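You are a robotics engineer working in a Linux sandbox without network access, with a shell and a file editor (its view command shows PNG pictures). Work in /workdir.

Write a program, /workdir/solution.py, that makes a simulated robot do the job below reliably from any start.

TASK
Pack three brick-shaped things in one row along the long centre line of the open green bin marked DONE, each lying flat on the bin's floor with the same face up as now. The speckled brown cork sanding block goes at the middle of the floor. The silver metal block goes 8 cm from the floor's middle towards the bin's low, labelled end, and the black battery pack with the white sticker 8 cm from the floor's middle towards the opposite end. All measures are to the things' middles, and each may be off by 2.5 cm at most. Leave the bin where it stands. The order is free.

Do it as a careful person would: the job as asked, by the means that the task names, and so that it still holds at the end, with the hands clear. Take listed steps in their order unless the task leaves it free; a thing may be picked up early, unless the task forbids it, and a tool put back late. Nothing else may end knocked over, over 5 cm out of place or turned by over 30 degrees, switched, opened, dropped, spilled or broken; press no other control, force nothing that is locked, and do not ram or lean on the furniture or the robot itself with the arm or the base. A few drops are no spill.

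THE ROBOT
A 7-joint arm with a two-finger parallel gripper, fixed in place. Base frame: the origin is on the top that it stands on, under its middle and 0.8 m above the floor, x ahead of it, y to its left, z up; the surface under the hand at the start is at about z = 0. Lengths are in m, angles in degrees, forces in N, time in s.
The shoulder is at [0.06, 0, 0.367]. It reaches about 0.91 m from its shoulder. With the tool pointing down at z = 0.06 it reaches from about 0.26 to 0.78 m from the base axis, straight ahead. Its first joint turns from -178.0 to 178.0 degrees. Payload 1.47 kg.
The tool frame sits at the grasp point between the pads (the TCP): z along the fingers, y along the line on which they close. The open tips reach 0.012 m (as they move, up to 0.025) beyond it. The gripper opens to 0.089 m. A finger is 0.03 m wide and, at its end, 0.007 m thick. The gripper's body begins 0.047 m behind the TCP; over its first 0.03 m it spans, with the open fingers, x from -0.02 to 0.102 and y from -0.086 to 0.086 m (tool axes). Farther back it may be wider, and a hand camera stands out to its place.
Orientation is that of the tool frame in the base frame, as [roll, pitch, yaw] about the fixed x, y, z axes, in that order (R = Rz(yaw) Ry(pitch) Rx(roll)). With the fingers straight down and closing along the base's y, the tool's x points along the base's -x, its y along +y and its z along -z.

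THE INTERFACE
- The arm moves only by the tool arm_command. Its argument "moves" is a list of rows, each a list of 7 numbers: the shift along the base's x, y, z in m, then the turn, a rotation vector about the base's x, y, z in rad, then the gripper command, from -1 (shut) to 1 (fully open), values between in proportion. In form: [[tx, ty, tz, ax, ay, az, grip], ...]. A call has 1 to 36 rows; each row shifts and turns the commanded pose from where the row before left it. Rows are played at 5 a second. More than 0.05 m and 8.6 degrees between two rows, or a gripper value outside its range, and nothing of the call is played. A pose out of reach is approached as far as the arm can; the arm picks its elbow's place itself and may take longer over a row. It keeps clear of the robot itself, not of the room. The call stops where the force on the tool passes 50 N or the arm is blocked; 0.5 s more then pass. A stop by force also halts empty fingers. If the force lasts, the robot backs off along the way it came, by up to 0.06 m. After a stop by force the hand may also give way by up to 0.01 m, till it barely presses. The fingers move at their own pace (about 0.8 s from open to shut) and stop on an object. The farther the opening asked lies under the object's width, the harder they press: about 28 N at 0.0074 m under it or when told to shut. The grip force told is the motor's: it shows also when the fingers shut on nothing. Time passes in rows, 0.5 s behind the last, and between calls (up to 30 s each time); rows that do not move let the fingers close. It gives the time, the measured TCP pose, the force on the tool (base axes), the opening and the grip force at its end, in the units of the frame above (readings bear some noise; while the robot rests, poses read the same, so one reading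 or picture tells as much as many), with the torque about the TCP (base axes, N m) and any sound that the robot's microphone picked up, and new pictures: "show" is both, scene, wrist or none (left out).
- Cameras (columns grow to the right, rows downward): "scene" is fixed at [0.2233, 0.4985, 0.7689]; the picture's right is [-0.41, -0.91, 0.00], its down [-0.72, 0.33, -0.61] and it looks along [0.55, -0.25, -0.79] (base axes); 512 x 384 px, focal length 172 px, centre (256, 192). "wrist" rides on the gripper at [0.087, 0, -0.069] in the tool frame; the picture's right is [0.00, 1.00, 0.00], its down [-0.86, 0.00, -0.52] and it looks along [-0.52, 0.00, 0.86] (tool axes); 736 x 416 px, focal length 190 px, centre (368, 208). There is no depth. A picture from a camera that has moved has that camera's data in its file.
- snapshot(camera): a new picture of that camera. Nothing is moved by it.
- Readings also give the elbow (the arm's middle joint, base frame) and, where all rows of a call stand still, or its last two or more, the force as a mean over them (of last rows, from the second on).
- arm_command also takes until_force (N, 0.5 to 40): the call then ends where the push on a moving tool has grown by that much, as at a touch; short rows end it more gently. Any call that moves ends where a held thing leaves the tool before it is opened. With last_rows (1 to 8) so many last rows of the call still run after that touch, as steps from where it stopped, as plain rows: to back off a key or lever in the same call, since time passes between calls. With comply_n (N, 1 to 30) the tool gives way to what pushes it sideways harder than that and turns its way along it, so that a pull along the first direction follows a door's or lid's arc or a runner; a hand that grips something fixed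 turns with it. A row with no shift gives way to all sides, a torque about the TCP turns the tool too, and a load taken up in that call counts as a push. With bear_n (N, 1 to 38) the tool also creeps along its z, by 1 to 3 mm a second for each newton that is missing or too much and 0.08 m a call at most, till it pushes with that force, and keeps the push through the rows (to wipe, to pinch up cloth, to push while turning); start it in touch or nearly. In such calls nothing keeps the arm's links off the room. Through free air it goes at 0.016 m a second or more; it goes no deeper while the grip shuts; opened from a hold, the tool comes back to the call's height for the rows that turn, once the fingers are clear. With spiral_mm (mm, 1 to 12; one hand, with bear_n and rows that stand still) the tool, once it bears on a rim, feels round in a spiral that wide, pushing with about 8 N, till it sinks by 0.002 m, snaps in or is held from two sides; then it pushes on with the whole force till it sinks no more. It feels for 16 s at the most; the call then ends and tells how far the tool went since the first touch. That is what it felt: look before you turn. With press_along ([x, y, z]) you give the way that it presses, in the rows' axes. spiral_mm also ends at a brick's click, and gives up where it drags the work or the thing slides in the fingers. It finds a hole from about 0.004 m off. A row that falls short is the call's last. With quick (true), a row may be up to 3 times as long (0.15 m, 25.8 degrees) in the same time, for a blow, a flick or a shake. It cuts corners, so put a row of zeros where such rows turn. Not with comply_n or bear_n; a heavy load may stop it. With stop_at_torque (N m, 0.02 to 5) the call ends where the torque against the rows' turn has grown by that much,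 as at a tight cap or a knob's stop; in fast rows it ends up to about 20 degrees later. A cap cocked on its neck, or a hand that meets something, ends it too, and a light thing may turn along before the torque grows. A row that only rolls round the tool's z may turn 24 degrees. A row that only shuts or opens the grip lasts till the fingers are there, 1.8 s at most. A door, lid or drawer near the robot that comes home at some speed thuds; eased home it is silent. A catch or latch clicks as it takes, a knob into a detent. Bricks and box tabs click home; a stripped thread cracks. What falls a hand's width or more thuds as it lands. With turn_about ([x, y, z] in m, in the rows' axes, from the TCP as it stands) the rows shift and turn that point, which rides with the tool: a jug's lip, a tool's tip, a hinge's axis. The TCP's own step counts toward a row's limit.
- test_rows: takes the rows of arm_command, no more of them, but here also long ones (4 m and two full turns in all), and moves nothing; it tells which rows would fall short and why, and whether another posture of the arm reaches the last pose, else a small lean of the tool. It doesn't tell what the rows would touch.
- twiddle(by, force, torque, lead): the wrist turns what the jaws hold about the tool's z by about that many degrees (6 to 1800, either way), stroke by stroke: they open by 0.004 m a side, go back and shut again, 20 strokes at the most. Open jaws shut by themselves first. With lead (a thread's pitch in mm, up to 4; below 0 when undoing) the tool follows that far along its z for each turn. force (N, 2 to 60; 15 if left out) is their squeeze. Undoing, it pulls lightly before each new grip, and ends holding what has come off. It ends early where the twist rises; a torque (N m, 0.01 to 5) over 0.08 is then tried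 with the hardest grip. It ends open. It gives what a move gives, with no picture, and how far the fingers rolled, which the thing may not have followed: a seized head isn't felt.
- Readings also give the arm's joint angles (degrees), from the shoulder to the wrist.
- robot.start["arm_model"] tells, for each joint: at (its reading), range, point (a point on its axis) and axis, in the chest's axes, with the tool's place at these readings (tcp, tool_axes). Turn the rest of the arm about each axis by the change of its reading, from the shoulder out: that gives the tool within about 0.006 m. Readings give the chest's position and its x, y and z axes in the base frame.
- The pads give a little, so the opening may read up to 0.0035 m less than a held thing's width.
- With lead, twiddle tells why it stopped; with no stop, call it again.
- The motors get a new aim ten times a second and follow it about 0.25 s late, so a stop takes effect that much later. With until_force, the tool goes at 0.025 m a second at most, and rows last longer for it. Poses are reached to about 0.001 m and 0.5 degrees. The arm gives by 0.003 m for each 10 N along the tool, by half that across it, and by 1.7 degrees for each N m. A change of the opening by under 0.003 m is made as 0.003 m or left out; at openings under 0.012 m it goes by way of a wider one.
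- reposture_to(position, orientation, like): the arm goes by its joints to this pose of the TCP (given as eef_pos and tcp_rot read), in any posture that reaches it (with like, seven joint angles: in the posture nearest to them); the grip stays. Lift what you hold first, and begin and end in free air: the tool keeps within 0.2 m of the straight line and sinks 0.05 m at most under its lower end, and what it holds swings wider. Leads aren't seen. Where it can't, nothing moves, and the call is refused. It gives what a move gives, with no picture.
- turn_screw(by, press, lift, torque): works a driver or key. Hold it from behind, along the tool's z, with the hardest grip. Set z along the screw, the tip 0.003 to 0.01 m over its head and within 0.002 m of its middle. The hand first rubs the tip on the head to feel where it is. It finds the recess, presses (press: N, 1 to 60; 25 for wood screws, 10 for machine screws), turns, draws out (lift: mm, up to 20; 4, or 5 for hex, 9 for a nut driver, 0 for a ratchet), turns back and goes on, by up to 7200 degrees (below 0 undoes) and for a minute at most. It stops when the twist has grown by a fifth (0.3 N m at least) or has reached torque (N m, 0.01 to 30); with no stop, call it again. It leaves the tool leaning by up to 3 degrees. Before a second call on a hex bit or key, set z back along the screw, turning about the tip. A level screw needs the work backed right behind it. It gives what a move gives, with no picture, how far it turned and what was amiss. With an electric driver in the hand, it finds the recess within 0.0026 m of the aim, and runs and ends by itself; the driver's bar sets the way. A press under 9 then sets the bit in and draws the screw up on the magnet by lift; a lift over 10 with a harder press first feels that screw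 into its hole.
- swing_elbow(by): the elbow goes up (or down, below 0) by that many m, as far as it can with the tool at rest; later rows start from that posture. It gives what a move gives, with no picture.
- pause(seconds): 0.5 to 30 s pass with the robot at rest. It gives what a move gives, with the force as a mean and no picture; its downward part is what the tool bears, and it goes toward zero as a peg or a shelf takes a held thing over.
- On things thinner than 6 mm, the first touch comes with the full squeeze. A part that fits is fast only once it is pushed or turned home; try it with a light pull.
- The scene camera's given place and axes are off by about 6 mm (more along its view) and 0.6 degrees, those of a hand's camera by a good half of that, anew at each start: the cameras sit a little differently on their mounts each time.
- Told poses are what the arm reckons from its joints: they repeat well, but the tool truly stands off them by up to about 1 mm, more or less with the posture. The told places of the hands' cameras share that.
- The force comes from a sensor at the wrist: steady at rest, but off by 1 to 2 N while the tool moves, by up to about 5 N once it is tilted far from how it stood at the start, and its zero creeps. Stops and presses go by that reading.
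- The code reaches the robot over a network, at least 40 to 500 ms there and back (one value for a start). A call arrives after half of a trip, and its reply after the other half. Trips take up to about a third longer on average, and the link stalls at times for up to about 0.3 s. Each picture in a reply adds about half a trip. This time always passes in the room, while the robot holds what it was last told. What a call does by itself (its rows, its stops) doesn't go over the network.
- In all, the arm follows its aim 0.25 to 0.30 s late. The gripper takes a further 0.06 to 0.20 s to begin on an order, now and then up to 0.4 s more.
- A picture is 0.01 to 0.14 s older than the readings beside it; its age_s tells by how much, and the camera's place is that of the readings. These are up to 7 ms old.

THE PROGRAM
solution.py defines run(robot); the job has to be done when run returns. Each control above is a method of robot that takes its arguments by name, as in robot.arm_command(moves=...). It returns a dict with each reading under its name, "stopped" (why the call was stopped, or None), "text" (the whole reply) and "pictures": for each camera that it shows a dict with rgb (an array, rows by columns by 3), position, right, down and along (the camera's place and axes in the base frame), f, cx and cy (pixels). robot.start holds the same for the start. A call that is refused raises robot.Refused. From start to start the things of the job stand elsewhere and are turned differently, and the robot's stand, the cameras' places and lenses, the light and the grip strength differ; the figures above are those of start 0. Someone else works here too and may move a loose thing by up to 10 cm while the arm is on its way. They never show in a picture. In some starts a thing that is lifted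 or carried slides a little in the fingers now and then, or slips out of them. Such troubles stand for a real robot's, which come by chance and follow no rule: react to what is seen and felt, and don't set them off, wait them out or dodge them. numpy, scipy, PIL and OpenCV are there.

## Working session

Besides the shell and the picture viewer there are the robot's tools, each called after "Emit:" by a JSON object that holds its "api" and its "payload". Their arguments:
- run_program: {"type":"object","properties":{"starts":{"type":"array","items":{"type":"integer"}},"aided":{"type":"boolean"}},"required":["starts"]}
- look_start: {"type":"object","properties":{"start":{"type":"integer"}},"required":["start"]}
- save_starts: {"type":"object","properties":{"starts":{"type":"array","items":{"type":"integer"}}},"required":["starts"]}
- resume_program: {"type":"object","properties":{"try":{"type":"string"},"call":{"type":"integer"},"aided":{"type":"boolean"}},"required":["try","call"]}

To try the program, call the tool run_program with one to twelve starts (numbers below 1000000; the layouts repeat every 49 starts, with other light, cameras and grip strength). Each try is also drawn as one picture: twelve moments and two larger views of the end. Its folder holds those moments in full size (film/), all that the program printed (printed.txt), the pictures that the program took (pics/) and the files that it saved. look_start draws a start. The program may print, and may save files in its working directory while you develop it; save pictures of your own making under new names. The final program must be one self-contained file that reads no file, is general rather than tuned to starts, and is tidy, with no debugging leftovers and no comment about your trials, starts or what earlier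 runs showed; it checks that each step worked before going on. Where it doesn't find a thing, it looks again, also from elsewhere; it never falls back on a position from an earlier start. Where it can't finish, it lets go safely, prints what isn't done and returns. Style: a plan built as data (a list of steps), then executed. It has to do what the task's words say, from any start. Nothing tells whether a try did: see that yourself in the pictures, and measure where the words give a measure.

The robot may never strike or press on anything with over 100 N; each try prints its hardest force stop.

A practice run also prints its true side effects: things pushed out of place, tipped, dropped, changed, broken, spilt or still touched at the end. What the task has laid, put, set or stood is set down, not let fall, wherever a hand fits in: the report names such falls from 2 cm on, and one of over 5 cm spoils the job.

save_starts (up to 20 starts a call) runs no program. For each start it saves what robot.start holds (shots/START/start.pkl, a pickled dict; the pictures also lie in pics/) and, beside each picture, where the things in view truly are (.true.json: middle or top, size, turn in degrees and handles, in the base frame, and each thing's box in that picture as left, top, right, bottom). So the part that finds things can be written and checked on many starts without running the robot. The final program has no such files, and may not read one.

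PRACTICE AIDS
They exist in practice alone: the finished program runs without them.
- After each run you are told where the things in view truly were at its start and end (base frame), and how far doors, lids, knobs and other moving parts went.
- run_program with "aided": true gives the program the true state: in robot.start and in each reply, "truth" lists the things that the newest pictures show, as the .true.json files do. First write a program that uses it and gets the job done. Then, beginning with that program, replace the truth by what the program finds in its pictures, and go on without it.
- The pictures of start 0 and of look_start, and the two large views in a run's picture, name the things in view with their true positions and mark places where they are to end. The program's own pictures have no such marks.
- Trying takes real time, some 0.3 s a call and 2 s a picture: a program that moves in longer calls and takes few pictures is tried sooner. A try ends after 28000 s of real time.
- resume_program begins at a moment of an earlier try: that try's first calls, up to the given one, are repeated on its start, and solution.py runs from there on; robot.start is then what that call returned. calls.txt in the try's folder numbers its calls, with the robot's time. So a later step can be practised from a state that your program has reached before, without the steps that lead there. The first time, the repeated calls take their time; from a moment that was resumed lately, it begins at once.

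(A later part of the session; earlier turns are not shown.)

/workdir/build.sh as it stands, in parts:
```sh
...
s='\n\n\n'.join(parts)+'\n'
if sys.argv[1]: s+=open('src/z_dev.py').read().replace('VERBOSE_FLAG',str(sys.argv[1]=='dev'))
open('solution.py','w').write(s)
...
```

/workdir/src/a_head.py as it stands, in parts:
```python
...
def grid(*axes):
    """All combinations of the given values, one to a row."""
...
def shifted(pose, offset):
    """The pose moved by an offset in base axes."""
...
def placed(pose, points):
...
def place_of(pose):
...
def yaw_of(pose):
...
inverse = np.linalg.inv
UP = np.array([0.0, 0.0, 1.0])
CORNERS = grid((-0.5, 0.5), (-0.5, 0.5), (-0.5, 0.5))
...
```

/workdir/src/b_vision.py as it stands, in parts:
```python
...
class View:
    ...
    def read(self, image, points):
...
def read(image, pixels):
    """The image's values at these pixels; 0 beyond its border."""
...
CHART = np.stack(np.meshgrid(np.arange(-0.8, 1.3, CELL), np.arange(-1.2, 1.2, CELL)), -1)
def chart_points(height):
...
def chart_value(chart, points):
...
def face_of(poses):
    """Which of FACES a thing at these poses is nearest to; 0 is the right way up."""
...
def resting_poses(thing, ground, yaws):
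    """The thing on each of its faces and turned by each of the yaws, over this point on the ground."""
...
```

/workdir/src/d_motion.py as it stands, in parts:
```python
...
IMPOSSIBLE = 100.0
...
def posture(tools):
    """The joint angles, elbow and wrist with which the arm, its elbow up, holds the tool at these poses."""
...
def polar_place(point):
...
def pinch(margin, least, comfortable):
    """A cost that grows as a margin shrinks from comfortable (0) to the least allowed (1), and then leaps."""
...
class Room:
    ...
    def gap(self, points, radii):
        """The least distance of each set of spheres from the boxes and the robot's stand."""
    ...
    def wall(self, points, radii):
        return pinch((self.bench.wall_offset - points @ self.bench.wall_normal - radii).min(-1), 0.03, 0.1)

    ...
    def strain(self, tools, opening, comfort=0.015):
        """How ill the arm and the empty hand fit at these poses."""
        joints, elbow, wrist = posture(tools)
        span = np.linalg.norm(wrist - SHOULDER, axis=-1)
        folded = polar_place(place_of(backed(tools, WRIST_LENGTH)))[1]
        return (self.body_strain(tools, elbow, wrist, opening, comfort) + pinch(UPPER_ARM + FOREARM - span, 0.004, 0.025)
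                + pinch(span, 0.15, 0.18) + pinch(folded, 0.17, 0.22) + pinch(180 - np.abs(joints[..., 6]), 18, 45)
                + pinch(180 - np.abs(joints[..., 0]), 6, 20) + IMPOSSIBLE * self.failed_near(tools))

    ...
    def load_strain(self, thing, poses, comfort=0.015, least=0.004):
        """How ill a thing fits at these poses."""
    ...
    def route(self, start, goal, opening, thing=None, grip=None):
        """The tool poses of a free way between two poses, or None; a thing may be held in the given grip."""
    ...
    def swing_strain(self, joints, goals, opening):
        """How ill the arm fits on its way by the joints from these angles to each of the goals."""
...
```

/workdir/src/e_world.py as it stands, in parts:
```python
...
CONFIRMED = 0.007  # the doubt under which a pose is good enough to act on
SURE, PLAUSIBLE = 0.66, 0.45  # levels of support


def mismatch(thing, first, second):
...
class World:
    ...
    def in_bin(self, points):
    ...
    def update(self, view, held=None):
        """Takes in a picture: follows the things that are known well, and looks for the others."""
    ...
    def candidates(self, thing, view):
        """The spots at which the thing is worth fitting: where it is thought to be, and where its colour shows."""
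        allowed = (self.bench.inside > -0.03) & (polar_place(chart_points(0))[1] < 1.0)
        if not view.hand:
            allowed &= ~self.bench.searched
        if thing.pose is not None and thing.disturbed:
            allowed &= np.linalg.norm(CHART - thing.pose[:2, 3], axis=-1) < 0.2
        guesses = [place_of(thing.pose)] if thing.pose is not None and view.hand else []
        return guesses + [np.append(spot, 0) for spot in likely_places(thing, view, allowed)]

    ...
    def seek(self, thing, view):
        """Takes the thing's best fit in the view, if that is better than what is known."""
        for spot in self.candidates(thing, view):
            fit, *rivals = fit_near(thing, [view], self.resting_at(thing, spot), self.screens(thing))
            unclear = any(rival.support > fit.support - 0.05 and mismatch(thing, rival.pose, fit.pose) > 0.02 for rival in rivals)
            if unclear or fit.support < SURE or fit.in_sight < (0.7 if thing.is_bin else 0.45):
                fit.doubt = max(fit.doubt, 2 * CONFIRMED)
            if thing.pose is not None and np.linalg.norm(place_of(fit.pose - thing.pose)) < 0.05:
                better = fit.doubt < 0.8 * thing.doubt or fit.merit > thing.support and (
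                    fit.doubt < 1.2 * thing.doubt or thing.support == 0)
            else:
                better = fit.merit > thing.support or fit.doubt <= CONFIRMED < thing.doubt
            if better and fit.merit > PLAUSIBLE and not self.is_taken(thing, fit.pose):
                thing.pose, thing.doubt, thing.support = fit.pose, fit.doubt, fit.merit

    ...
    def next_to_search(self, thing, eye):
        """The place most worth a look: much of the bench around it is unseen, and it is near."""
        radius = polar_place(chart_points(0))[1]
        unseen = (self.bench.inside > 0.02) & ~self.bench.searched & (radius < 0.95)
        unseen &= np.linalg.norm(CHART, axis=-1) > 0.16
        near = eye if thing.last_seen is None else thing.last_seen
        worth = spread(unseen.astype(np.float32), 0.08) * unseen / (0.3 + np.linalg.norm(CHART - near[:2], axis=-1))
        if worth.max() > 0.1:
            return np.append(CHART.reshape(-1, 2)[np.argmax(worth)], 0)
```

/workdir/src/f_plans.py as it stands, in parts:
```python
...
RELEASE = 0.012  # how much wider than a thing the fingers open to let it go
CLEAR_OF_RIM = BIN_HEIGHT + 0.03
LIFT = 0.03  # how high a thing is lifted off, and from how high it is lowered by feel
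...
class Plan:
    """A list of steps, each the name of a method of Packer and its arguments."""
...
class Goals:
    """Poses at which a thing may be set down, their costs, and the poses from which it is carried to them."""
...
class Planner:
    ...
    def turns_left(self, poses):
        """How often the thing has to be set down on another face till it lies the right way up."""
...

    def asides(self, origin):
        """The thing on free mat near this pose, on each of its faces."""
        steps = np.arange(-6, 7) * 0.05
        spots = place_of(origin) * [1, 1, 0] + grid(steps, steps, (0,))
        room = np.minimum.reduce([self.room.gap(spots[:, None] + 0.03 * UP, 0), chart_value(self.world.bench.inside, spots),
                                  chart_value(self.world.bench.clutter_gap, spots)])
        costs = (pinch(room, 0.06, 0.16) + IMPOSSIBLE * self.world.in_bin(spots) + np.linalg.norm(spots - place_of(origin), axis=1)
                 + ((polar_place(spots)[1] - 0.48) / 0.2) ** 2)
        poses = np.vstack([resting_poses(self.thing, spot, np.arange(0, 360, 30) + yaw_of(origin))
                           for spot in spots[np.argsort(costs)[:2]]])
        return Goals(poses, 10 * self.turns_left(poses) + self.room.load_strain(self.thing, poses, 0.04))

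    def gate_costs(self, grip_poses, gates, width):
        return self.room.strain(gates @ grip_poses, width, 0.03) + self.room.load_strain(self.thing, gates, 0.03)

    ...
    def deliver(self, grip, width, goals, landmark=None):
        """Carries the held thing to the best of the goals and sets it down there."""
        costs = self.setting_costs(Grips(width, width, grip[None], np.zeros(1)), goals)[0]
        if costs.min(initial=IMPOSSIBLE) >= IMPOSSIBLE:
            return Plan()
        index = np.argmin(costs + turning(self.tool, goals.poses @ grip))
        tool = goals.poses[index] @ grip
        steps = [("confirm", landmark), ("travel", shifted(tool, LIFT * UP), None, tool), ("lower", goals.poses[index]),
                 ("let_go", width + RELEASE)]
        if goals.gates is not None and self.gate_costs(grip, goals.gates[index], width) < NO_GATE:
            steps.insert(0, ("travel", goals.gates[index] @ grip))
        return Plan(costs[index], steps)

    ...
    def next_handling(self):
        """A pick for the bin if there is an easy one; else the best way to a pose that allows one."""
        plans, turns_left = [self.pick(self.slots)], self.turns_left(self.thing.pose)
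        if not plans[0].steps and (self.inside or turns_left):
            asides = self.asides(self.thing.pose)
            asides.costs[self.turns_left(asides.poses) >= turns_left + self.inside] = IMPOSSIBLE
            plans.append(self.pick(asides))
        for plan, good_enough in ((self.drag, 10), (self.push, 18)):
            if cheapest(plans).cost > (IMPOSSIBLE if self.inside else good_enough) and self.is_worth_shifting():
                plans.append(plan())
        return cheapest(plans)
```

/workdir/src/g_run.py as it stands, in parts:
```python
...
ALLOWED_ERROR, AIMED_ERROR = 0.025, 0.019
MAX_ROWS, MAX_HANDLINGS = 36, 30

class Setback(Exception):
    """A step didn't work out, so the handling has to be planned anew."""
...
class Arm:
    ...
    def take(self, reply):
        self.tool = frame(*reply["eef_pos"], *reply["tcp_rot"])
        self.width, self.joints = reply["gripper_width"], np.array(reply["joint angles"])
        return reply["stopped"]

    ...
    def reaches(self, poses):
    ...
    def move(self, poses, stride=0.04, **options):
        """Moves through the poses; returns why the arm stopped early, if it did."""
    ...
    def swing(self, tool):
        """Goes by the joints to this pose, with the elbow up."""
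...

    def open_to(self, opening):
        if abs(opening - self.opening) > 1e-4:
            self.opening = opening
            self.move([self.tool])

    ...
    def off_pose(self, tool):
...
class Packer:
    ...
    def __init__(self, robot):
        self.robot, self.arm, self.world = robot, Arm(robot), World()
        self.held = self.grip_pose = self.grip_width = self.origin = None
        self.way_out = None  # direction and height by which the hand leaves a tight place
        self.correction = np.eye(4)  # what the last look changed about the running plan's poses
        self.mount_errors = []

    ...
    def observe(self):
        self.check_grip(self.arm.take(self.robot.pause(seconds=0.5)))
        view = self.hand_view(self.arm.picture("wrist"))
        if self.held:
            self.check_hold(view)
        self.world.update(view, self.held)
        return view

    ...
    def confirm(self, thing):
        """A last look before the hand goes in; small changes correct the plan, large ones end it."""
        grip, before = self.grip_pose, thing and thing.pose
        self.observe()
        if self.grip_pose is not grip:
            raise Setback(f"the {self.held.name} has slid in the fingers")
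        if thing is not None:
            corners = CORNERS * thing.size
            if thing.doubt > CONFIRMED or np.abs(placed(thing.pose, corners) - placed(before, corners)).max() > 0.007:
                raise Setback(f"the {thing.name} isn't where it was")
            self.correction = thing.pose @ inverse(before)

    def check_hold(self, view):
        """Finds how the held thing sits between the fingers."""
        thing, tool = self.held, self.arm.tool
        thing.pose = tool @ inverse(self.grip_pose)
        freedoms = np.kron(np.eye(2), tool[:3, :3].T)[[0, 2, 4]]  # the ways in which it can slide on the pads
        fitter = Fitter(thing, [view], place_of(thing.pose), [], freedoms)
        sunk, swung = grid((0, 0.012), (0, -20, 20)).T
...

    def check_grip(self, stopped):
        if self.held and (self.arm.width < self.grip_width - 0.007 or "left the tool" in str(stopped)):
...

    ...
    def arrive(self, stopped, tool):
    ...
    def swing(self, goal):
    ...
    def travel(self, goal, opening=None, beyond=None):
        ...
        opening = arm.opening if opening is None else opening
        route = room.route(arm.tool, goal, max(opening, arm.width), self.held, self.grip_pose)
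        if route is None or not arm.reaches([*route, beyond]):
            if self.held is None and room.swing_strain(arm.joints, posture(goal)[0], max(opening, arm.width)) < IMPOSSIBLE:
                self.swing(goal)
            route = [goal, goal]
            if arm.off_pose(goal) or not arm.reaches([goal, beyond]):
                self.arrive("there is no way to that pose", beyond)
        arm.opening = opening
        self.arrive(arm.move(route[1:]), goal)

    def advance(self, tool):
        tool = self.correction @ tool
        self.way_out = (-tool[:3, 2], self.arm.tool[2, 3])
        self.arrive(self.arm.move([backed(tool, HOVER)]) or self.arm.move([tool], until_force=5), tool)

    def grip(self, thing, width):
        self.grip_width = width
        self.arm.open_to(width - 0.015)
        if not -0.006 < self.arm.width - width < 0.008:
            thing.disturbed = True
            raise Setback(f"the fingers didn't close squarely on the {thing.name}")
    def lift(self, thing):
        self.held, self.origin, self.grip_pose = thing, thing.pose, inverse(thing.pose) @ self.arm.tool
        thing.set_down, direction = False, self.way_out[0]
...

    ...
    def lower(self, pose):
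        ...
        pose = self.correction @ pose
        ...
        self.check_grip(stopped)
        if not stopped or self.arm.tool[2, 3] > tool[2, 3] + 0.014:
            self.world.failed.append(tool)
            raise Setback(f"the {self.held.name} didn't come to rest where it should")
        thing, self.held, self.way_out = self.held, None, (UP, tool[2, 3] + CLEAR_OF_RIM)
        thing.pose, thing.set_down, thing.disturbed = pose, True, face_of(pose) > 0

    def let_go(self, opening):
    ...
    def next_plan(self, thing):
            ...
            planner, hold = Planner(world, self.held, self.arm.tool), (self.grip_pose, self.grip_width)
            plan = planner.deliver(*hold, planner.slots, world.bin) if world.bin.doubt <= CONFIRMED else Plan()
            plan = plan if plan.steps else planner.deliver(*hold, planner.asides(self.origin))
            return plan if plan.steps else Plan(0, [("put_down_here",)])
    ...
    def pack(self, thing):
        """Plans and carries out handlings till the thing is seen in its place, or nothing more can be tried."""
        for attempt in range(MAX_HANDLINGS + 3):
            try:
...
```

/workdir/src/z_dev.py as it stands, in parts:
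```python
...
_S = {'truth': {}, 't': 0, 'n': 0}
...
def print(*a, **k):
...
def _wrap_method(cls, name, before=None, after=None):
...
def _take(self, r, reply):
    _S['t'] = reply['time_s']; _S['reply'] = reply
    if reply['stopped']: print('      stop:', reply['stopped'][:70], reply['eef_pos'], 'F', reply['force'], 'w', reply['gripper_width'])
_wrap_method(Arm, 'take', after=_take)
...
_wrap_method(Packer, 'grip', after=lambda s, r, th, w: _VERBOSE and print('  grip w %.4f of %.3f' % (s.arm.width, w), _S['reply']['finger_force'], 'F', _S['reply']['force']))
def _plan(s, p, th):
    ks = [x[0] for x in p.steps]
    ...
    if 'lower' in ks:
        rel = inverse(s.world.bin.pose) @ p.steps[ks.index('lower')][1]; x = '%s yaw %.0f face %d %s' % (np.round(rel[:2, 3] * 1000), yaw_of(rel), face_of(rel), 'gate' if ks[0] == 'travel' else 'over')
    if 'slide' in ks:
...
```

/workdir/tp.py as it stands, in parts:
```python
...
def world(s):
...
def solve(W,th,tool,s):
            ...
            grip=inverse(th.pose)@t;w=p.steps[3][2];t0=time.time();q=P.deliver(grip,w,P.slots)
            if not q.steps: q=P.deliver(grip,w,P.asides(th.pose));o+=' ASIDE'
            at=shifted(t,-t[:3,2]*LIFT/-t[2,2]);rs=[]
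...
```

```bash
cd /workdir && sed -n 22,48p runs/011_start5/log.txt | cut -c1-200; grep -n "stop:" runs/011_start5/log.txt | grep -v "as much as" | cut -c1-200; grep -m3 -A1 "test_rows" runs/011_start5/log.txt | cut -c1-330;  grep -v "pic\| at \[" runs/011_start3/log.txt | cut -c1-150
```

```text
  t71 at [166.57   0.37   0.08 -23.16  19.22 142.  ] dq [-65.  36.  67.  -3. -63.  13.  44.]
      stop: stopped in row 12: the force on the tool changed by as much as was ask [-0.3051, 0.0871, 0.0485] F [0.4, 0.4, -1.5] w 0.0751
Going for a look: it found no way there; nothing moved.
Going for a look: it found no way there; nothing moved.
Going for a look: it found no way there; nothing moved.
Going for a look: it found no way there; nothing moved.
  t84 at [167.06   0.4    0.13 -15.    -0.38 136.41] dq [-70.  39.  77.  -5. -55.  24.  40.]
    pic7 W | bin d4 s0.85 | bat d14 s0.00 e(17,-23,-1)6 TILT92 | cor d12 s0.85 e(-2,5,0)-0 | sil d8 s0.89 e(-2,3,0)-1
Going for a look: it found no way there; nothing moved.
Going for a look: it found no way there; nothing moved.
Going for a look: it found no way there; nothing moved.
  t103 at [ 163.89    0.35    0.25   -0.      0.   -103.37] dq [-89. 101. 112.  -7. -70.  50.  54.]
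    pic8 W | bin d4 s0.85 | bat d14 s0.00 e(17,-23,-1)6 TILT92 | cor d12 s0.85 e(-2,5,0)-0 | sil d8 s0.89 e(-2,3,0)-1
t104 PLAN batter 11.5 pick [164.97   0.39   0.04 -28.57  21.13 -33.5 ]
  t112 at [161.52   0.42   0.1  -29.69  19.45 -30.29] dq [-61.  64.  89.  -5. -82.  35.  53.]
    pic9 W | bin d4 s0.85 | bat d4 s0.83 e(1,0,-3)7 TILT92 | cor d12 s0.85 e(-2,5,0)-0 | sil d8 s0.89 e(-2,3,0)-1
  grip w 0.0751 of 0.075 27.7 F [0.0, 0.7, 0.1]
t121 PLAN batter 10.3 deliver [ 609. -387.] yaw 137 face 2 over
    pic10 W | bin d4 s0.85 | bat d4 s0.83 e(-4,6,2)1 TILT92 | cor d12 s0.85 e(-2,5,0)-0 | sil d8 s0.89 e(-2,3,0)-1
Packing the battery pack: the battery pack has slid in the fingers; planning anew.
t122 PLAN batter 10.3 deliver [ 609. -387.] yaw 137 face 2 over
    pic11 W | bin d4 s0.85 | bat d4 s0.83 e(-4,6,2)1 TILT92 | cor d12 s0.85 e(-2,5,0)-0 | sil d8 s0.89 e(-2,3,0)-1
  t132 at [145.01   0.45   0.06 -13.95  51.74 107.84] dq [-64.  53.  73.  -2. -93.   2.  55.]
      stop: stopped in row 10: the force on the tool changed by as much as was ask [-0.306, 0.2564, 0.032] F [0.0, -0.1, 0.6] w 0.0751
  t142 at [145.27   0.48   0.13 -15.    -0.31 136.17] dq [-59.  43.  80.  -5. -65.  31.  40.]
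    pic12 W | bin d4 s0.85 | bat d3 s0.96 e(1,-1,-2)-0 | cor d12 s0.85 e(-2,5,0)-0 | sil d8 s0.89 e(-2,3,0)-1
Going for a look: it found no way there; nothing moved.
190:      stop: the force on the tool passed its limit at 62 N (the readings are from  [-0.0224, -0.2837, 0.285] F [-0.1, 0.5, 0.6] w 0.0888
192:      stop: the force on the tool passed its limit at 50 N (the readings are from  [0.018, -0.2887, 0.2802] F [-0.5, 1.9, -0.5] w 0.0888
194:      stop: the force on the tool passed its limit at 56 N (the readings are from  [0.0242, -0.2903, 0.2866] F [-0.8, 0.7, 0.3] w 0.0888
439:      stop: stopped in row 1: the held thing left the tool; the commanded pose is  [0.586, 0.1558, 0.042] F [-0.4, 1.1, 0.1] w 0.0564
      test_rows: would fall short: row 28, 29, 30, 31, 32, 33 (row 28: the arm would meet the robot's body; short by 0.046 m and 15.0 degrees; another posture of the arm reaches the last pose) 76
Packing the battery pack: there is no way to that pose; planning anew.
  t5 swung
  grip w 0.0747 of 0.075 27.8 F [0.9, 2.3, 3.0]
t30 PLAN batter 0.3 deliver [85.  0.] yaw 90 face 0 gate
      stop: stopped in row 13: the held thing left the tool; the commanded pose is [0.3192, -0.1334, 0.0836] F [0.2, 0.1, 0.2] w 0.06
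Packing the battery pack: the battery pack slipped out of the fingers; planning anew.
  t37 swung
  grip w 0.0752 of 0.075 28.0 F [0.7, 0.7, 0.3]
t59 PLAN batter 0.3 deliver [85.  0.] yaw 90 face 0 gate
      stop: stopped in row 6: the held thing left the tool; the commanded pose is  [0.378, -0.1933, 0.1201] F [0.0, 0.4, 0.1] w 0.06
Packing the battery pack: the battery pack slipped out of the fingers; planning anew.
  grip w 0.0752 of 0.075 27.9 F [0.9, 2.1, 1.6]
t96 PLAN batter 0.3 deliver [85.  0.] yaw 90 face 0 gate
      stop: stopped in row 9: the force on the tool changed by as much as was aske [0.6032, -0.0153, 0.0494] F [0.2, 0.4, -1.6] w 0.0747
t115 PLAN batter 0.0 err 0.0040 
  grip w 0.0620 of 0.062 27.9 F [0.4, 0.3, 1.8]
t135 PLAN cork s 0.3 deliver [-5.  0.] yaw 90 face 0 gate
      stop: stopped in row 6: the held thing left the tool; the commanded pose is  [0.3209, -0.0138, 0.0698] F [0.1, 0.6, -0.1] w 0.0475
Packing the cork sanding block: the cork sanding block slipped out of the fingers; planning anew.
  t143 swung
  grip w 0.0620 of 0.062 27.5 F [-0.2, 0.2, 0.1]
t170 PLAN cork s 0.3 deliver [-5.  0.] yaw 90 face 0 gate
      stop: stopped in row 2: the held thing left the tool; the commanded pose is  [0.3233, -0.0399, 0.0715] F [-0.2, 0.5, -0.2] w 0.0467
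Packing the cork sanding block: the cork sanding block slipped out of the fingers; planning anew.
  grip w 0.0620 of 0.062 28.2 F [0.7, 0.0, 1.9]
t206 PLAN cork s 0.3 deliver [-5.  0.] yaw 90 face 0 gate
      stop: stopped in row 12: the force on the tool changed by as much as was ask [0.513, -0.0203, 0.0359] F [0.2, 0.4, 0.1] w 0.062
  t220 swung
t222 PLAN cork s 0.0 err 0.0043 
  grip w 0.0700 of 0.070 28.1 F [-0.7, 0.9, 0.4]
t243 PLAN silver 0.2 deliver [-85.  -0.] yaw 90 face 0 gate
      stop: stopped in row 16: the held thing left the tool; the commanded pose is [0.3313, -0.0358, 0.0694] F [0.0, 0.2, 0.0] w 0.0548
Packing the silver block: the silver block slipped out of the fingers; planning anew.
  t252 swung
  grip w 0.0700 of 0.070 28.0 F [-1.3, 0.4, 1.5]
t281 PLAN silver 0.2 deliver [-85.  -0.] yaw -90 face 0 gate
      stop: stopped in row 4: the held thing left the tool; the commanded pose is  [0.3991, -0.0311, 0.098] F [-0.3, 0.4, -0.6] w 0.0548
Packing the silver block: the silver block slipped out of the fingers; planning anew.
  grip w 0.0700 of 0.070 28.1 F [-0.5, -0.2, 0.6]
t328 PLAN silver 0.2 deliver [-85.  -0.] yaw 90 face 0 gate
      stop: stopped in row 12: the force on the tool changed by as much as was ask [0.4312, -0.0283, 0.0317] F [-1.2, 0.6, 0.3] w 0.07
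t344 PLAN silver 0.0 err 0.0039 
All three things lie in their places in the bin.
```

```bash
cd /workdir && sed -i -E "s/tip_reach\(opening\) - 0.00[0-9]+$/tip_reach(opening) - 0.0026/" src/b_vision.py; sed -n 172,200p runs/011_start5/log.txt | cut -c1-175; ls runs/011_start5/film | head -20
```

```text
t460 PLAN batter 0.0 err 0.0046 
  t465 swung
  t466 at [ 7.45  0.69  0.15 15.    0.   -0.  ] dq [-0.  0.  0. -0. -0.  0.  0.]
    pic42 W | bin d5 s0.74 e(-1,-1)-0 | bat d3 s0.92 e(1,-0,-1)1 | cor d3 s0.96 e(0,-1,0)0 | sil d6 s0.70 e(-1203,-394,0)-63
t468 PLAN cork s 1.7 pick [ 7.    0.73  0.03  6.95 -0.83 83.2 ]
  t474 at [ 7.09  0.72  0.1   6.95 -0.84 83.12] dq [ -8.   1.  14.  -0. -16.   1.   7.]
    pic43 W | bin d5 s0.74 e(-1,-1)-0 | bat d3 s0.92 e(1,-0,-1)1 | cor d3 s0.96 e(-0,-0,0)0 | sil d6 s0.70 e(-1203,-394,0)-63
  grip w 0.0636 of 0.062 27.5 F [-0.6, 0.6, 0.9]
t483 PLAN cork s 0.1 deliver [-0.  0.] yaw 90 face 0 gate
  t491 at [ 14.79   0.54   0.07  -7.19  -0.44 -86.5 ] dq [ 15.   1. -16.  -0.  15.   1. -10.]
    pic44 W | bin d5 s0.74 e(-1,-1)-0 | bat d3 s0.92 e(1,-0,-1)1 | cor d3 s0.96 e(-0,1,0)1 | sil d6 s0.70 e(-1203,-394,0)-63
  t496 at [ 12.6    0.34   0.07  -7.16  -0.72 -84.33] dq [ 21.   1. -18.  -0.  15.   1. -11.]
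      stop: stopped in row 12: the force on the tool changed by as much as was ask [0.3926, 0.0748, 0.0376] F [-0.9, 1.0, 1.4] w 0.0636
  t505 swung
  t506 at [ 13.44   0.34   0.16  -0.     0.   -81.79] dq [ 1.  0. -1.  0. -0. -0.  0.]
    pic45 W | bin d4 s0.92 e(-1,-1)-0 | bat d3 s0.83 e(-1,-1,-1)1 | cor d3 s0.96 e(-1,0,0)1 | sil d6 s0.70 e(-1203,-394,0)-63
t508 PLAN cork s 0.0 err 0.0007 
Going for a look: the arm fell short.
      stop: the force on the tool passed its limit at 62 N (the readings are from  [-0.0224, -0.2837, 0.285] F [-0.1, 0.5, 0.6] w 0.0888
Going for a look: the force on the tool passed its limit at 62 N (the readings are from after the stop); the commanded pose is now the measured one.
      stop: the force on the tool passed its limit at 50 N (the readings are from  [0.018, -0.2887, 0.2802] F [-0.5, 1.9, -0.5] w 0.0888
Going for a look: the force on the tool passed its limit at 50 N (the readings are from after the stop); the commanded pose is now the measured one.
      stop: the force on the tool passed its limit at 56 N (the readings are from  [0.0242, -0.2903, 0.2866] F [-0.8, 0.7, 0.3] w 0.0888
Going for a look: the force on the tool passed its limit at 56 N (the readings are from after the stop); the commanded pose is now the measured one.
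    pic46 S | bin d4 s0.92 | bat d3 s0.83 e(-1,-1,-1)1 | cor d3 s0.96 e(-1,0,0)1 | sil d17 s0.88 e(1,-7,0)0
  t548 at [  21.8     0.67    0.12   -0.      0.   -135.96] dq [ 148. -126. -119.   -4.  -60.   16.   25.]
    pic47 W | bin d4 s0.92 e(-1,-1)-0 | bat d3 s0.83 e(-1,-1,-1)1 | cor d3 s0.96 e(-1,0,0)1 | sil d3 s0.87 e(-0,-1,0)-0
t550 PLAN silver 0.8 pick [  21.59    0.66    0.03   -3.75   -9.28 -112.12]
  t553 at [  22.56    0.66    0.1    -3.91   -9.21 -113.1 ] dq [ 150. -137. -114.   -4.  -63.   22.   22.]
00_0s.png
01_71s.png
02_164s.png
03_268s.png
04_325s.png
05_499s.png
06_728s.png
07_900s.png
08_1107s.png
09_1365s.png
10_1867s.png
11_2135s.png
```

View /workdir/runs/011_start5/film.png

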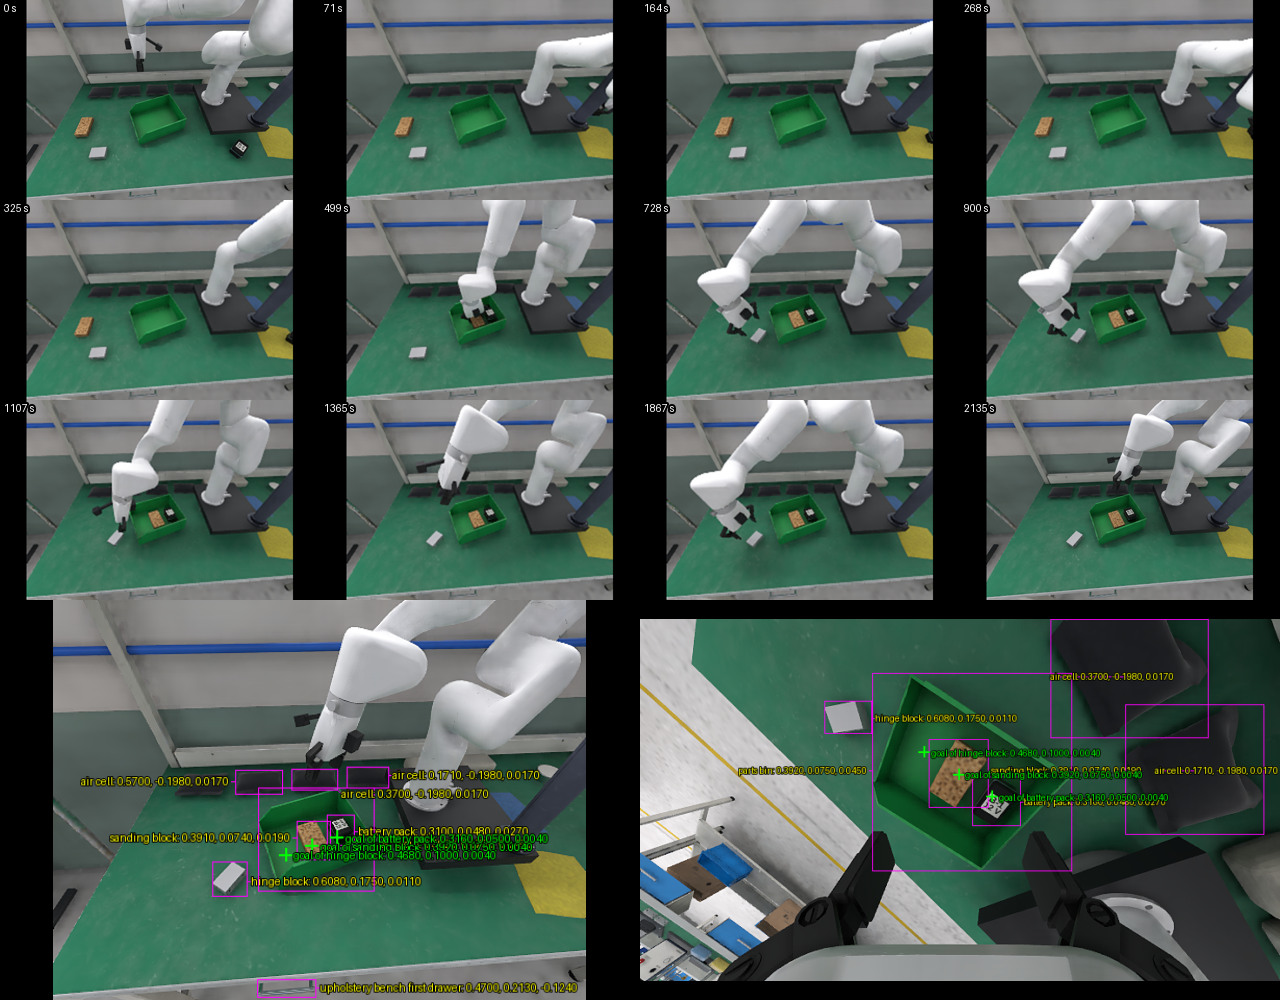

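```bash
cd /workdir && export OMP_NUM_THREADS=1 && python - <<'E'
exec(open('tp.py').read().split("if __name__")[0])
for s in range(49):
    W,tool=world(s);b=W.bench
    o='%2d wall n%4.0f off %.2f |'%(s,np.degrees(np.arctan2(*b.wall_normal[1::-1])),b.wall_offset)
    for th in W.things:
        if th.pose is None: continue
        B,R=polar_place(place_of(th.pose));o+=' %s b%4.0f R%.2f w%.2f'%(th.name[:3],B,R,b.wall_offset-(placed(th.pose,CORNERS*th.size)@b.wall_normal).max())
    print(o,'| tool w%.2f'%(b.wall_offset-place_of(tool)@b.wall_normal))
E
```

```text
 0 wall n -90 off 0.33 | bin b  23 R0.27 w0.28 bat b  74 R0.40 w0.68 cor b   5 R0.59 w0.33 sil b  17 R0.83 w0.55 | tool w0.24
 1 wall n-180 off 0.39 | bin b -51 R0.33 w0.52 bat b  58 R0.21 w0.53 cor b -86 R0.58 w0.44 sil b -71 R0.63 w0.63 | tool w0.84
 2 wall n -90 off 0.40 | bin b  38 R0.44 w0.53 bat b  83 R0.28 w0.63 cor b   5 R0.62 w0.40 sil b  23 R0.64 w0.62 | tool w0.48
 3 wall n  90 off 0.39 | bin b  -3 R0.46 w0.31 bat b -29 R0.57 w0.62 cor b  17 R0.28 w0.25 sil b -44 R0.23 w0.53 | tool w0.46
 4 wall n  44 off 0.51 | bin b -45 R0.63 w0.30 bat b -72 R0.62 w0.70 cor b -31 R0.23 w0.35 sil b -82 R0.26 w0.60 | tool w0.57
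 5 wall n -90 off 0.40 | bin b  13 R0.34 w0.34 bat b 101 R0.28 w0.63 cor b   7 R0.73 w0.43 sil b  21 R0.66 w0.62 | tool w0.33
 6 wall n -90 off 0.39 | bin b  29 R0.41 w0.44 bat b  61 R0.34 w0.66 cor b  -0 R0.78 w0.34 sil b  16 R0.77 w0.58 | tool w0.72
 7 wall n  44 off 0.59 | bin b -61 R0.39 w0.49 bat b -47 R0.74 w0.53 cor b  -1 R0.20 w0.35 sil b -98 R0.21 w0.69 | tool w0.35
 8 wall n -90 off 0.38 | bin b  40 R0.40 w0.49 bat b  86 R0.34 w0.67 cor b   8 R0.72 w0.43 sil b  20 R0.57 w0.55 | tool w0.34
 9 wall n-135 off 0.38 | bin b -34 R0.37 w0.36 bat b  35 R0.28 w0.66 cor b -46 R0.71 w0.35 sil b -36 R0.66 w0.50 | tool w0.50
10 wall n -90 off 0.50 | bin b   4 R0.22 w0.38 bat b  36 R0.41 w0.70 cor b  -5 R0.78 w0.37 sil b   2 R0.80 w0.51 | tool w0.71
11 wall n 135 off 0.39 | bin b  41 R0.39 w0.29 bat b  15 R0.50 w0.65 cor b -87 R0.18 w0.51 sil b -23 R0.31 w0.70 | tool w0.31
12 wall n  90 off 0.39 | bin b -19 R0.37 w0.40 bat b -15 R0.73 w0.53 cor b -80 R0.22 w0.54 sil b -77 R0.34 w0.70 | tool w0.25
13 wall n-136 off 0.38 | bin b -50 R0.43 w0.25 bat b  15 R0.24 w0.58 cor b -30 R0.64 w0.54 sil b -18 R0.54 w0.65 | tool w0.56
14 wall n 180 off 0.36 | bin b -76 R0.37 w0.35 bat b  11 R0.20 w0.57 cor b -92 R0.73 w0.35 sil b -82 R0.63 w0.50 | tool w0.64
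15 wall n 179 off 0.32 | bin b -68 R0.43 w0.44 bat b -36 R0.14 w0.47 cor b -85 R0.80 w0.42 sil b -67 R0.85 w0.71 | tool w0.79
16 wall n-180 off 0.38 | bin b  82 R0.34 w0.35 bat b  58 R0.55 w0.68 cor b -60 R0.20 w0.49 sil b -47 R0.33 w0.64 | tool w0.44
17 wall n-135 off 0.35 | bin b -36 R0.32 w0.32 bat b  10 R0.22 w0.53 cor b -39 R0.70 w0.41 sil b -23 R0.75 w0.65 | tool w0.42
18 wall n-180 off 0.37 | bin b  63 R0.40 w0.45 bat b  69 R0.62 w0.61 cor b -85 R0.23 w0.40 sil b -49 R0.37 w0.65 | tool w0.49
19 wall n-135 off 0.38 | bin b -46 R0.28 w0.27 bat b  52 R0.26 w0.64 cor b -48 R0.61 w0.33 sil b -38 R0.64 w0.48 | tool w0.50
20 wall n -90 off 0.43 | bin b  -3 R0.32 w0.26 bat b  45 R0.34 w0.64 cor b   8 R0.84 w0.50 sil b  19 R0.64 w0.61 | tool w0.31
21 wall n  90 off 0.37 | bin b -28 R0.47 w0.43 bat b -13 R0.65 w0.47 cor b -10 R0.21 w0.35 sil b-105 R0.20 w0.54 | tool w0.84
22 wall n -90 off 0.40 | bin b  18 R0.25 w0.32 bat b  87 R0.29 w0.65 cor b  14 R0.51 w0.47 sil b  22 R0.80 w0.68 | tool w0.80
23 wall n-180 off 0.36 | bin b -68 R0.41 w0.41 bat b  18 R0.28 w0.64 cor b -87 R0.73 w0.40 sil b -69 R0.69 w0.65 | tool w0.78
24 wall n-136 off 0.38 | bin b -23 R0.37 w0.43 bat b  26 R0.27 w0.63 cor b -44 R0.54 w0.38 sil b -20 R0.56 w0.64 | tool w0.48
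25 wall n 134 off 0.60 | bin b  67 R0.46 w0.30 bat b  36 R0.63 w0.70 cor b  98 R0.31 w0.34 sil b  40 R0.32 w0.64 | tool w0.53
26 wall n 135 off 0.39 | bin b  16 R0.44 w0.49 bat b  32 R0.68 w0.55 cor b  17 R0.23 w0.49 sil b -21 R0.34 w0.73 | tool w0.34
27 wall n  88 off 0.40 | bin b -32 R0.44 w0.50 bat b -12 R0.65 w0.47 cor b  12 R0.18 w0.30 sil b -84 R0.18 w0.55 | tool w0.40
28 wall n -45 off 0.60 | bin b  25 R0.34 w0.32 bat b  66 R0.40 w0.66 cor b  29 R0.76 w0.29 sil b  45 R0.74 w0.54 | tool w0.58
29 wall n-179 off 0.40 | bin b -56 R0.39 w0.54 bat b  14 R0.21 w0.64 cor b -83 R0.58 w0.47 sil b -73 R0.66 w0.63 | tool w0.69
30 wall n -90 off 0.38 | bin b  47 R0.33 w0.47 bat b  91 R0.33 w0.67 cor b   0 R0.70 w0.34 sil b  17 R0.63 w0.55 | tool w0.74
31 wall n -90 off 0.34 | bin b  14 R0.26 w0.26 bat b  45 R0.52 w0.67 cor b  14 R0.78 w0.47 sil b  18 R0.70 w0.53 | tool w0.68
32 wall n-180 off 0.40 | bin b -94 R0.33 w0.33 bat b   8 R0.26 w0.68 cor b -87 R0.70 w0.44 sil b -65 R0.56 w0.67 | tool w0.60
33 wall n  90 off 0.57 | bin b  15 R0.35 w0.32 bat b -35 R0.27 w0.68 cor b 121 R0.23 w0.32 | tool w0.79
34 wall n  44 off 0.61 | bin b -41 R0.44 w0.38 bat b -50 R0.83 w0.58 cor b -23 R0.23 w0.42 sil b -80 R0.26 w0.69 | tool w0.66
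35 wall n -90 off 0.39 | bin b  37 R0.32 w0.43 bat b 105 R0.26 w0.59 cor b  13 R0.57 w0.47 sil b  32 R0.69 w0.73 | tool w0.43
36 wall n  45 off 0.39 | bin b -57 R0.46 w0.29 bat b -59 R0.82 w0.51 cor b -89 R0.21 w0.44 sil b -92 R0.33 w0.57 | tool w0.74
37 wall n -90 off 0.37 | bin b  36 R0.35 w0.42 bat b  99 R0.31 w0.65 cor b  -2 R0.49 w0.30 sil b  21 R0.65 w0.59 | tool w0.80
38 wall n-180 off 0.40 | bin b -72 R0.41 w0.48 bat b -34 R0.19 w0.57 cor b -87 R0.63 w0.43 sil b -84 R0.82 w0.52 | tool w0.59
39 wall n 179 off 0.38 | bin b -89 R0.31 w0.30 bat b  29 R0.18 w0.55 cor b -89 R0.73 w0.41 sil b -66 R0.72 w0.72 | tool w0.34
40 wall n 180 off 0.37 | bin b -82 R0.30 w0.33 bat b -33 R0.31 w0.65 cor b -77 R0.70 w0.55 sil b -64 R0.62 w0.69 | tool w0.42
41 wall n -90 off 0.34 | bin b  40 R0.34 w0.45 bat b  52 R0.48 w0.67 cor b   5 R0.53 w0.33 sil b  15 R0.74 w0.51 | tool w0.67
42 wall n -90 off 0.59 | bin b -29 R0.27 w0.35 bat b  31 R0.27 w0.68 cor b -21 R0.56 w0.33 sil b  -9 R0.56 w0.47 | tool w0.29
43 wall n 180 off 0.37 | bin b  93 R0.39 w0.31 bat b  74 R0.50 w0.53 cor b -92 R0.18 w0.38 sil b -47 R0.21 w0.55 | tool w0.50
44 wall n-134 off 0.34 | bin b -24 R0.47 w0.39 bat b -10 R0.22 w0.47 cor b -33 R0.82 w0.49 sil b -20 R0.82 w0.69 | tool w0.70
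45 wall n-136 off 0.39 | bin b -35 R0.35 w0.35 bat b  16 R0.22 w0.58 cor b -38 R0.57 w0.46 sil b -11 R0.47 w0.68 | tool w0.54
46 wall n-180 off 0.40 | bin b -55 R0.29 w0.47 bat b  60 R0.22 w0.54 cor b -86 R0.57 w0.43 sil b -67 R0.64 w0.68 | tool w0.85
47 wall n  90 off 0.39 | bin b  -3 R0.52 w0.25 bat b -25 R0.59 w0.60 cor b -38 R0.20 w0.45 sil b -68 R0.16 w0.52 | tool w0.36
48 wall n 180 off 0.38 | bin b -84 R0.39 w0.32 bat b -52 R0.17 w0.51 cor b -93 R0.68 w0.36 sil b -84 R0.66 w0.49 | tool w0.57
```

```bash
cd /workdir && export OMP_NUM_THREADS=1 && python - <<'E'
def sub(p,*pairs):
    s=open(p).read()
    for a,b in pairs:
        assert s.count(a)==1,(p,a,s.count(a))
        s=s.replace(a,b)
    open(p,'w').write(s)
open('ed.py','w').write('''def sub(p,*pairs):
    s=open(p).read()
    for a,b in pairs:
        assert s.count(a)==1,(p,a,s.count(a))
        s=s.replace(a,b)
    open(p,'w').write(s)
def between(p,a,b):
    s=open(p).read();i=s.index(a);return s[i:s.index(b,i)]
''')
from ed import *
sub('src/d_motion.py',
 ("""        return pinch((self.bench.wall_offset - points @ self.bench.wall_normal - radii).min(-1), 0.03, 0.1)""",
  """        return pinch((self.bench.wall_offset - points @ self.bench.wall_normal - radii).min(-1), 0.08, 0.14)"""),
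 ("pinch(180 - np.abs(joints[..., 0]), 6, 20)","pinch(180 - np.abs(joints[..., 0]), 25, 70)"))
sub('src/e_world.py',
 ("""        allowed = (self.bench.inside > -0.03) & (polar_place(chart_points(0))[1] < 1.0)
""","""        allowed = (self.bench.inside > -0.03) & WITHIN_REACH
"""),
 ("""SURE, PLAUSIBLE = 0.66, 0.45  # levels of support
""","""SURE, PLAUSIBLE = 0.66, 0.45  # levels of support
WITHIN_REACH = np.all(np.abs(polar_place(chart_points(0))).T < (150, 1.0), -1).T
"""),
 ("""            if thing.pose is not None and np.linalg.norm(place_of(fit.pose - thing.pose)) < 0.05:
""","""            away = np.inf if thing.pose is None else np.linalg.norm(place_of(fit.pose - thing.pose))
            if away < 0.05:
"""),
 ("better = fit.merit > thing.support or fit.doubt <= CONFIRMED < thing.doubt","better = fit.merit > thing.support or away < 0.15 and fit.doubt <= CONFIRMED < thing.doubt"),
 ("""        radius = polar_place(chart_points(0))[1]
        unseen = (self.bench.inside > 0.02) & ~self.bench.searched & (radius < 0.95)
        unseen &= np.linalg.norm(CHART, axis=-1) > 0.16
""","""        unseen = (self.bench.inside > 0.02) & ~self.bench.searched & WITHIN_REACH & (np.linalg.norm(CHART, axis=-1) > 0.16)
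"""))
sub('src/f_plans.py',
 (between('src/f_plans.py','    def asides(self, origin):','    def gate_costs'),'''    def asides(self):
        """The thing on free mat nearby, on each of its faces."""
        steps, origin = np.arange(-7, 8) * 0.05, self.thing.pose
        spots = place_of(origin) * [1, 1, 0] + grid(steps, steps, (0,))
        room = np.minimum.reduce([self.room.gap(spots[:, None] + 0.03 * UP, 0), chart_value(self.world.bench.inside, spots),
                                  chart_value(self.world.bench.clutter_gap, spots)])
        bearing, radius = polar_place(spots)
        costs = (pinch(room, 0.06, 0.14) + IMPOSSIBLE * self.world.in_bin(spots) + np.linalg.norm(spots - place_of(origin), axis=1)
                 + ((radius - 0.48) / 0.2) ** 2 + pinch(180 - np.abs(bearing), 65, 110) + self.room.wall(spots[:, None], 0.12))
        poses = np.vstack([resting_poses(self.thing, spot, np.arange(0, 360, 30) + yaw_of(origin))
                           for spot in spots[np.argsort(costs)[:2]]])
        return Goals(poses, 10 * self.turns_left(poses) + self.room.load_strain(self.thing, poses, 0.04))

'''),
 ("self.asides(self.thing.pose)","self.asides()"))
g='src/g_run.py'
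sub(g,
 ("""        self.width, self.joints = reply["gripper_width"], np.array(reply["joint angles"])
""","""        self.width, self.joints, self.elbow = reply["gripper_width"], np.array(reply["joint angles"]), np.array(reply["elbow"])
"""),
 ("""    def open_to(self, opening):""","""    def raise_elbow(self):
        \"\"\"Brings the elbow back up, where the plans take it to be.\"\"\"
        if np.linalg.norm(self.elbow - posture(self.tool)[1]) > 0.04:
            return self.take(self.robot.swing_elbow(by=0.3))

    def open_to(self, opening):"""),
 ("self.held = self.grip_pose = self.grip_width = self.origin = None","self.held = self.grip_pose = self.grip_width = None\n        self.askew = False  # the held thing didn't come to rest as its grip promised"),
 ("""        if self.held:
            self.check_hold(view)
""",""),
 (between(g,'    def check_hold(self, view):','    def check_grip'),''),
 ("""        grip, before = self.grip_pose, thing and thing.pose
        self.observe()
        if self.grip_pose is not grip:
            raise Setback(f"the {self.held.name} has slid in the fingers")
        if thing is not None:
            corners = CORNERS * thing.size
            if thing.doubt > CONFIRMED or np.abs(placed(thing.pose, corners) - placed(before, corners)).max() > 0.007:
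                raise Setback(f"the {thing.name} isn't where it was")
            self.correction = thing.pose @ inverse(before)
""","""        before, corners = thing.pose, CORNERS * thing.size
        self.observe()
        if thing.doubt > CONFIRMED or np.abs(placed(thing.pose, corners) - placed(before, corners)).max() > 0.007:
            raise Setback(f"the {thing.name} isn't where it was")
        self.correction = thing.pose @ inverse(before)
"""),
 (between(g,'        route = room.route(arm.tool','    def advance'),'''        route = room.route(arm.tool, goal, max(opening, arm.width), self.held, self.grip_pose)
        if route is None or not self.follow(route, opening, beyond):
            if self.held is None and room.swing_strain(arm.joints, posture(goal)[0], max(opening, arm.width)) < IMPOSSIBLE:
                self.swing(goal)
            if arm.off_pose(goal) or not self.follow(np.array([goal, goal]), opening, beyond):
                self.arrive("there is no way to that pose", beyond)

    def follow(self, route, opening, beyond):
        """Goes along the route in legs, with the elbow kept up; False at a leg that the arm can't take."""
        arm, swept = self.arm, np.cumsum(np.abs(np.diff(polar_place(place_of(route))[0])))
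        legs = np.split(route[1:], np.flatnonzero(np.diff(swept // (swept[-1] / (1 + swept[-1] // 50) + 1))) + 1)
        for leg in legs:
            self.check_grip(arm.raise_elbow())
            if not arm.reaches([*leg, beyond] if leg is legs[-1] else leg):
                return False
            arm.opening = opening
            self.arrive(arm.move(leg), leg[-1])
        return True

'''),
 ("self.held, self.origin, self.grip_pose = thing, thing.pose, inverse(thing.pose) @ self.arm.tool","self.held, self.askew, self.grip_pose = thing, False, inverse(thing.pose) @ self.arm.tool"),
 ("""        if not stopped or self.arm.tool[2, 3] > tool[2, 3] + 0.014:
            self.world.failed.append(tool)
            raise Setback(f"the {self.held.name} didn't come to rest where it should")
        thing, self.held, self.way_out = self.held, None, (UP, tool[2, 3] + CLEAR_OF_RIM)
        thing.pose, thing.set_down, thing.disturbed = pose, True, face_of(pose) > 0
""","""        self.askew = self.arm.tool[2, 3] > tool[2, 3] + 0.014
        if not stopped or self.askew and self.world.in_bin(place_of(pose)):
            self.askew = True
            raise Setback(f"the {self.held.name} didn't come to rest where it should")
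        thing, self.held, self.way_out = self.held, None, (UP, tool[2, 3] + CLEAR_OF_RIM)
        thing.pose, thing.set_down, thing.disturbed = pose, True, self.askew or face_of(pose) > 0
"""),
 ("""planner.slots, world.bin) if world.bin.doubt <= CONFIRMED else Plan()""","""planner.slots, world.bin) if world.bin.doubt <= CONFIRMED and not self.askew else Plan()"""),
 ("planner.asides(self.origin)","planner.asides()"),
 ("""        for attempt in range(MAX_HANDLINGS + 3):""","""        self.world.failed.clear()
        for attempt in range(MAX_HANDLINGS + 3):"""))
sub('src/f_plans.py',
 ("""        steps = [("confirm", landmark), ("travel", shifted(tool, LIFT * UP), None, tool), ("lower", goals.poses[index]),
                 ("let_go", width + RELEASE)]
""","""        steps = [("confirm", landmark)] if landmark else []
        steps += [("travel", shifted(tool, LIFT * UP), None, tool), ("lower", goals.poses[index]), ("let_go", width + RELEASE)]
"""))
sub('src/z_dev.py',("'gate' if ks[0] == 'travel' else 'over'","'gate' if ks.count('travel') > 1 else 'over'"),
 ("def _plan(s, p, th):","""_wrap_method(Packer, 'lower', after=lambda s, r, pose: print('  rest dz %.1f' % (1000 * (s.arm.tool - pose @ s.grip_pose)[2, 3])))
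_wrap_method(Arm, 'raise_elbow', before=lambda s: _S.update(e=(np.linalg.norm(s.elbow - posture(s.tool)[1]), _S['t'], s.tool)), after=lambda s, r: _VERBOSE and _S['e'][0] > .04 and print('    elbow %.2f -> %.2f in %.1fs, tool moved %.1f' % (_S['e'][0], np.linalg.norm(s.elbow - posture(s.tool)[1]), _S['t'] - _S['e'][1], 1000 * np.linalg.norm(place_of(s.tool - _S['e'][2]))), 'dq', np.round(s.joints - posture(s.tool)[0])))
def _plan(s, p, th):"""),
 ("print('      stop:', reply['stopped'][:70]","print('      stop:', reply['stopped'].replace('the force on the tool changed by as much as was ask', 'TOUCH' + ' ' * 60)[:50].strip()"))
sub('tp.py',("P.asides(th.pose)","P.asides()"))
E
sed -i 's/^MAX_ROWS, MAX_HANDLINGS = 36, 30/MAX_ROWS, MAX_HANDLINGS = 36, 30/' src/g_run.py; ./build.sh dev; python tp.py 0 3 2>&1 | cut -c1-150
```

```text
1636 solution.py
 0 bat pick  5.2 R0.40 [ -0.  -0. -18.] 0.5s w 0.075 [85.  0.] 90 face 0 c4.3 over ['16 z0.12'] 0.3s
 0 cor pick  4.7 R0.59 [ -0.   0. -95.] 0.7s w 0.062 [0. 0.] -90 face 0 c4.5 over ['26 z0.12'] 0.8s
 0 sil drag  9.6 R0.83 [ 39. -11. -13.] 1.7s move [-0.09  0.  ] -30
 0 sil pick  5.2 R0.75 [  15.   13. -140.] 0.4s w 0.07 [-85.   0.] 90 face 0 c4.2 over ['22 z0.11'] 0.4s
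 3 bat pick  1.0 R0.57 [ -0.  -0. -19.] 0.5s w 0.075 [85.  0.] -90 face 0 c0.3 GATE ['14 z0.05', '16 z0.11'] 0.5s
 3 cor pick  1.0 R0.28 [  -0.    0. -111.] 0.6s w 0.062 [-5. -0.] 90 face 0 c0.3 GATE ['30 z0.21', '10 z0.07'] 0.9s
 3 sil pick  0.9 R0.23 [ -7.   7. -45.] 0.5s w 0.07 [-85.   0.] -90 face 0 c0.2 GATE ['9 z0.05', '7 z0.07'] 0.1s
```

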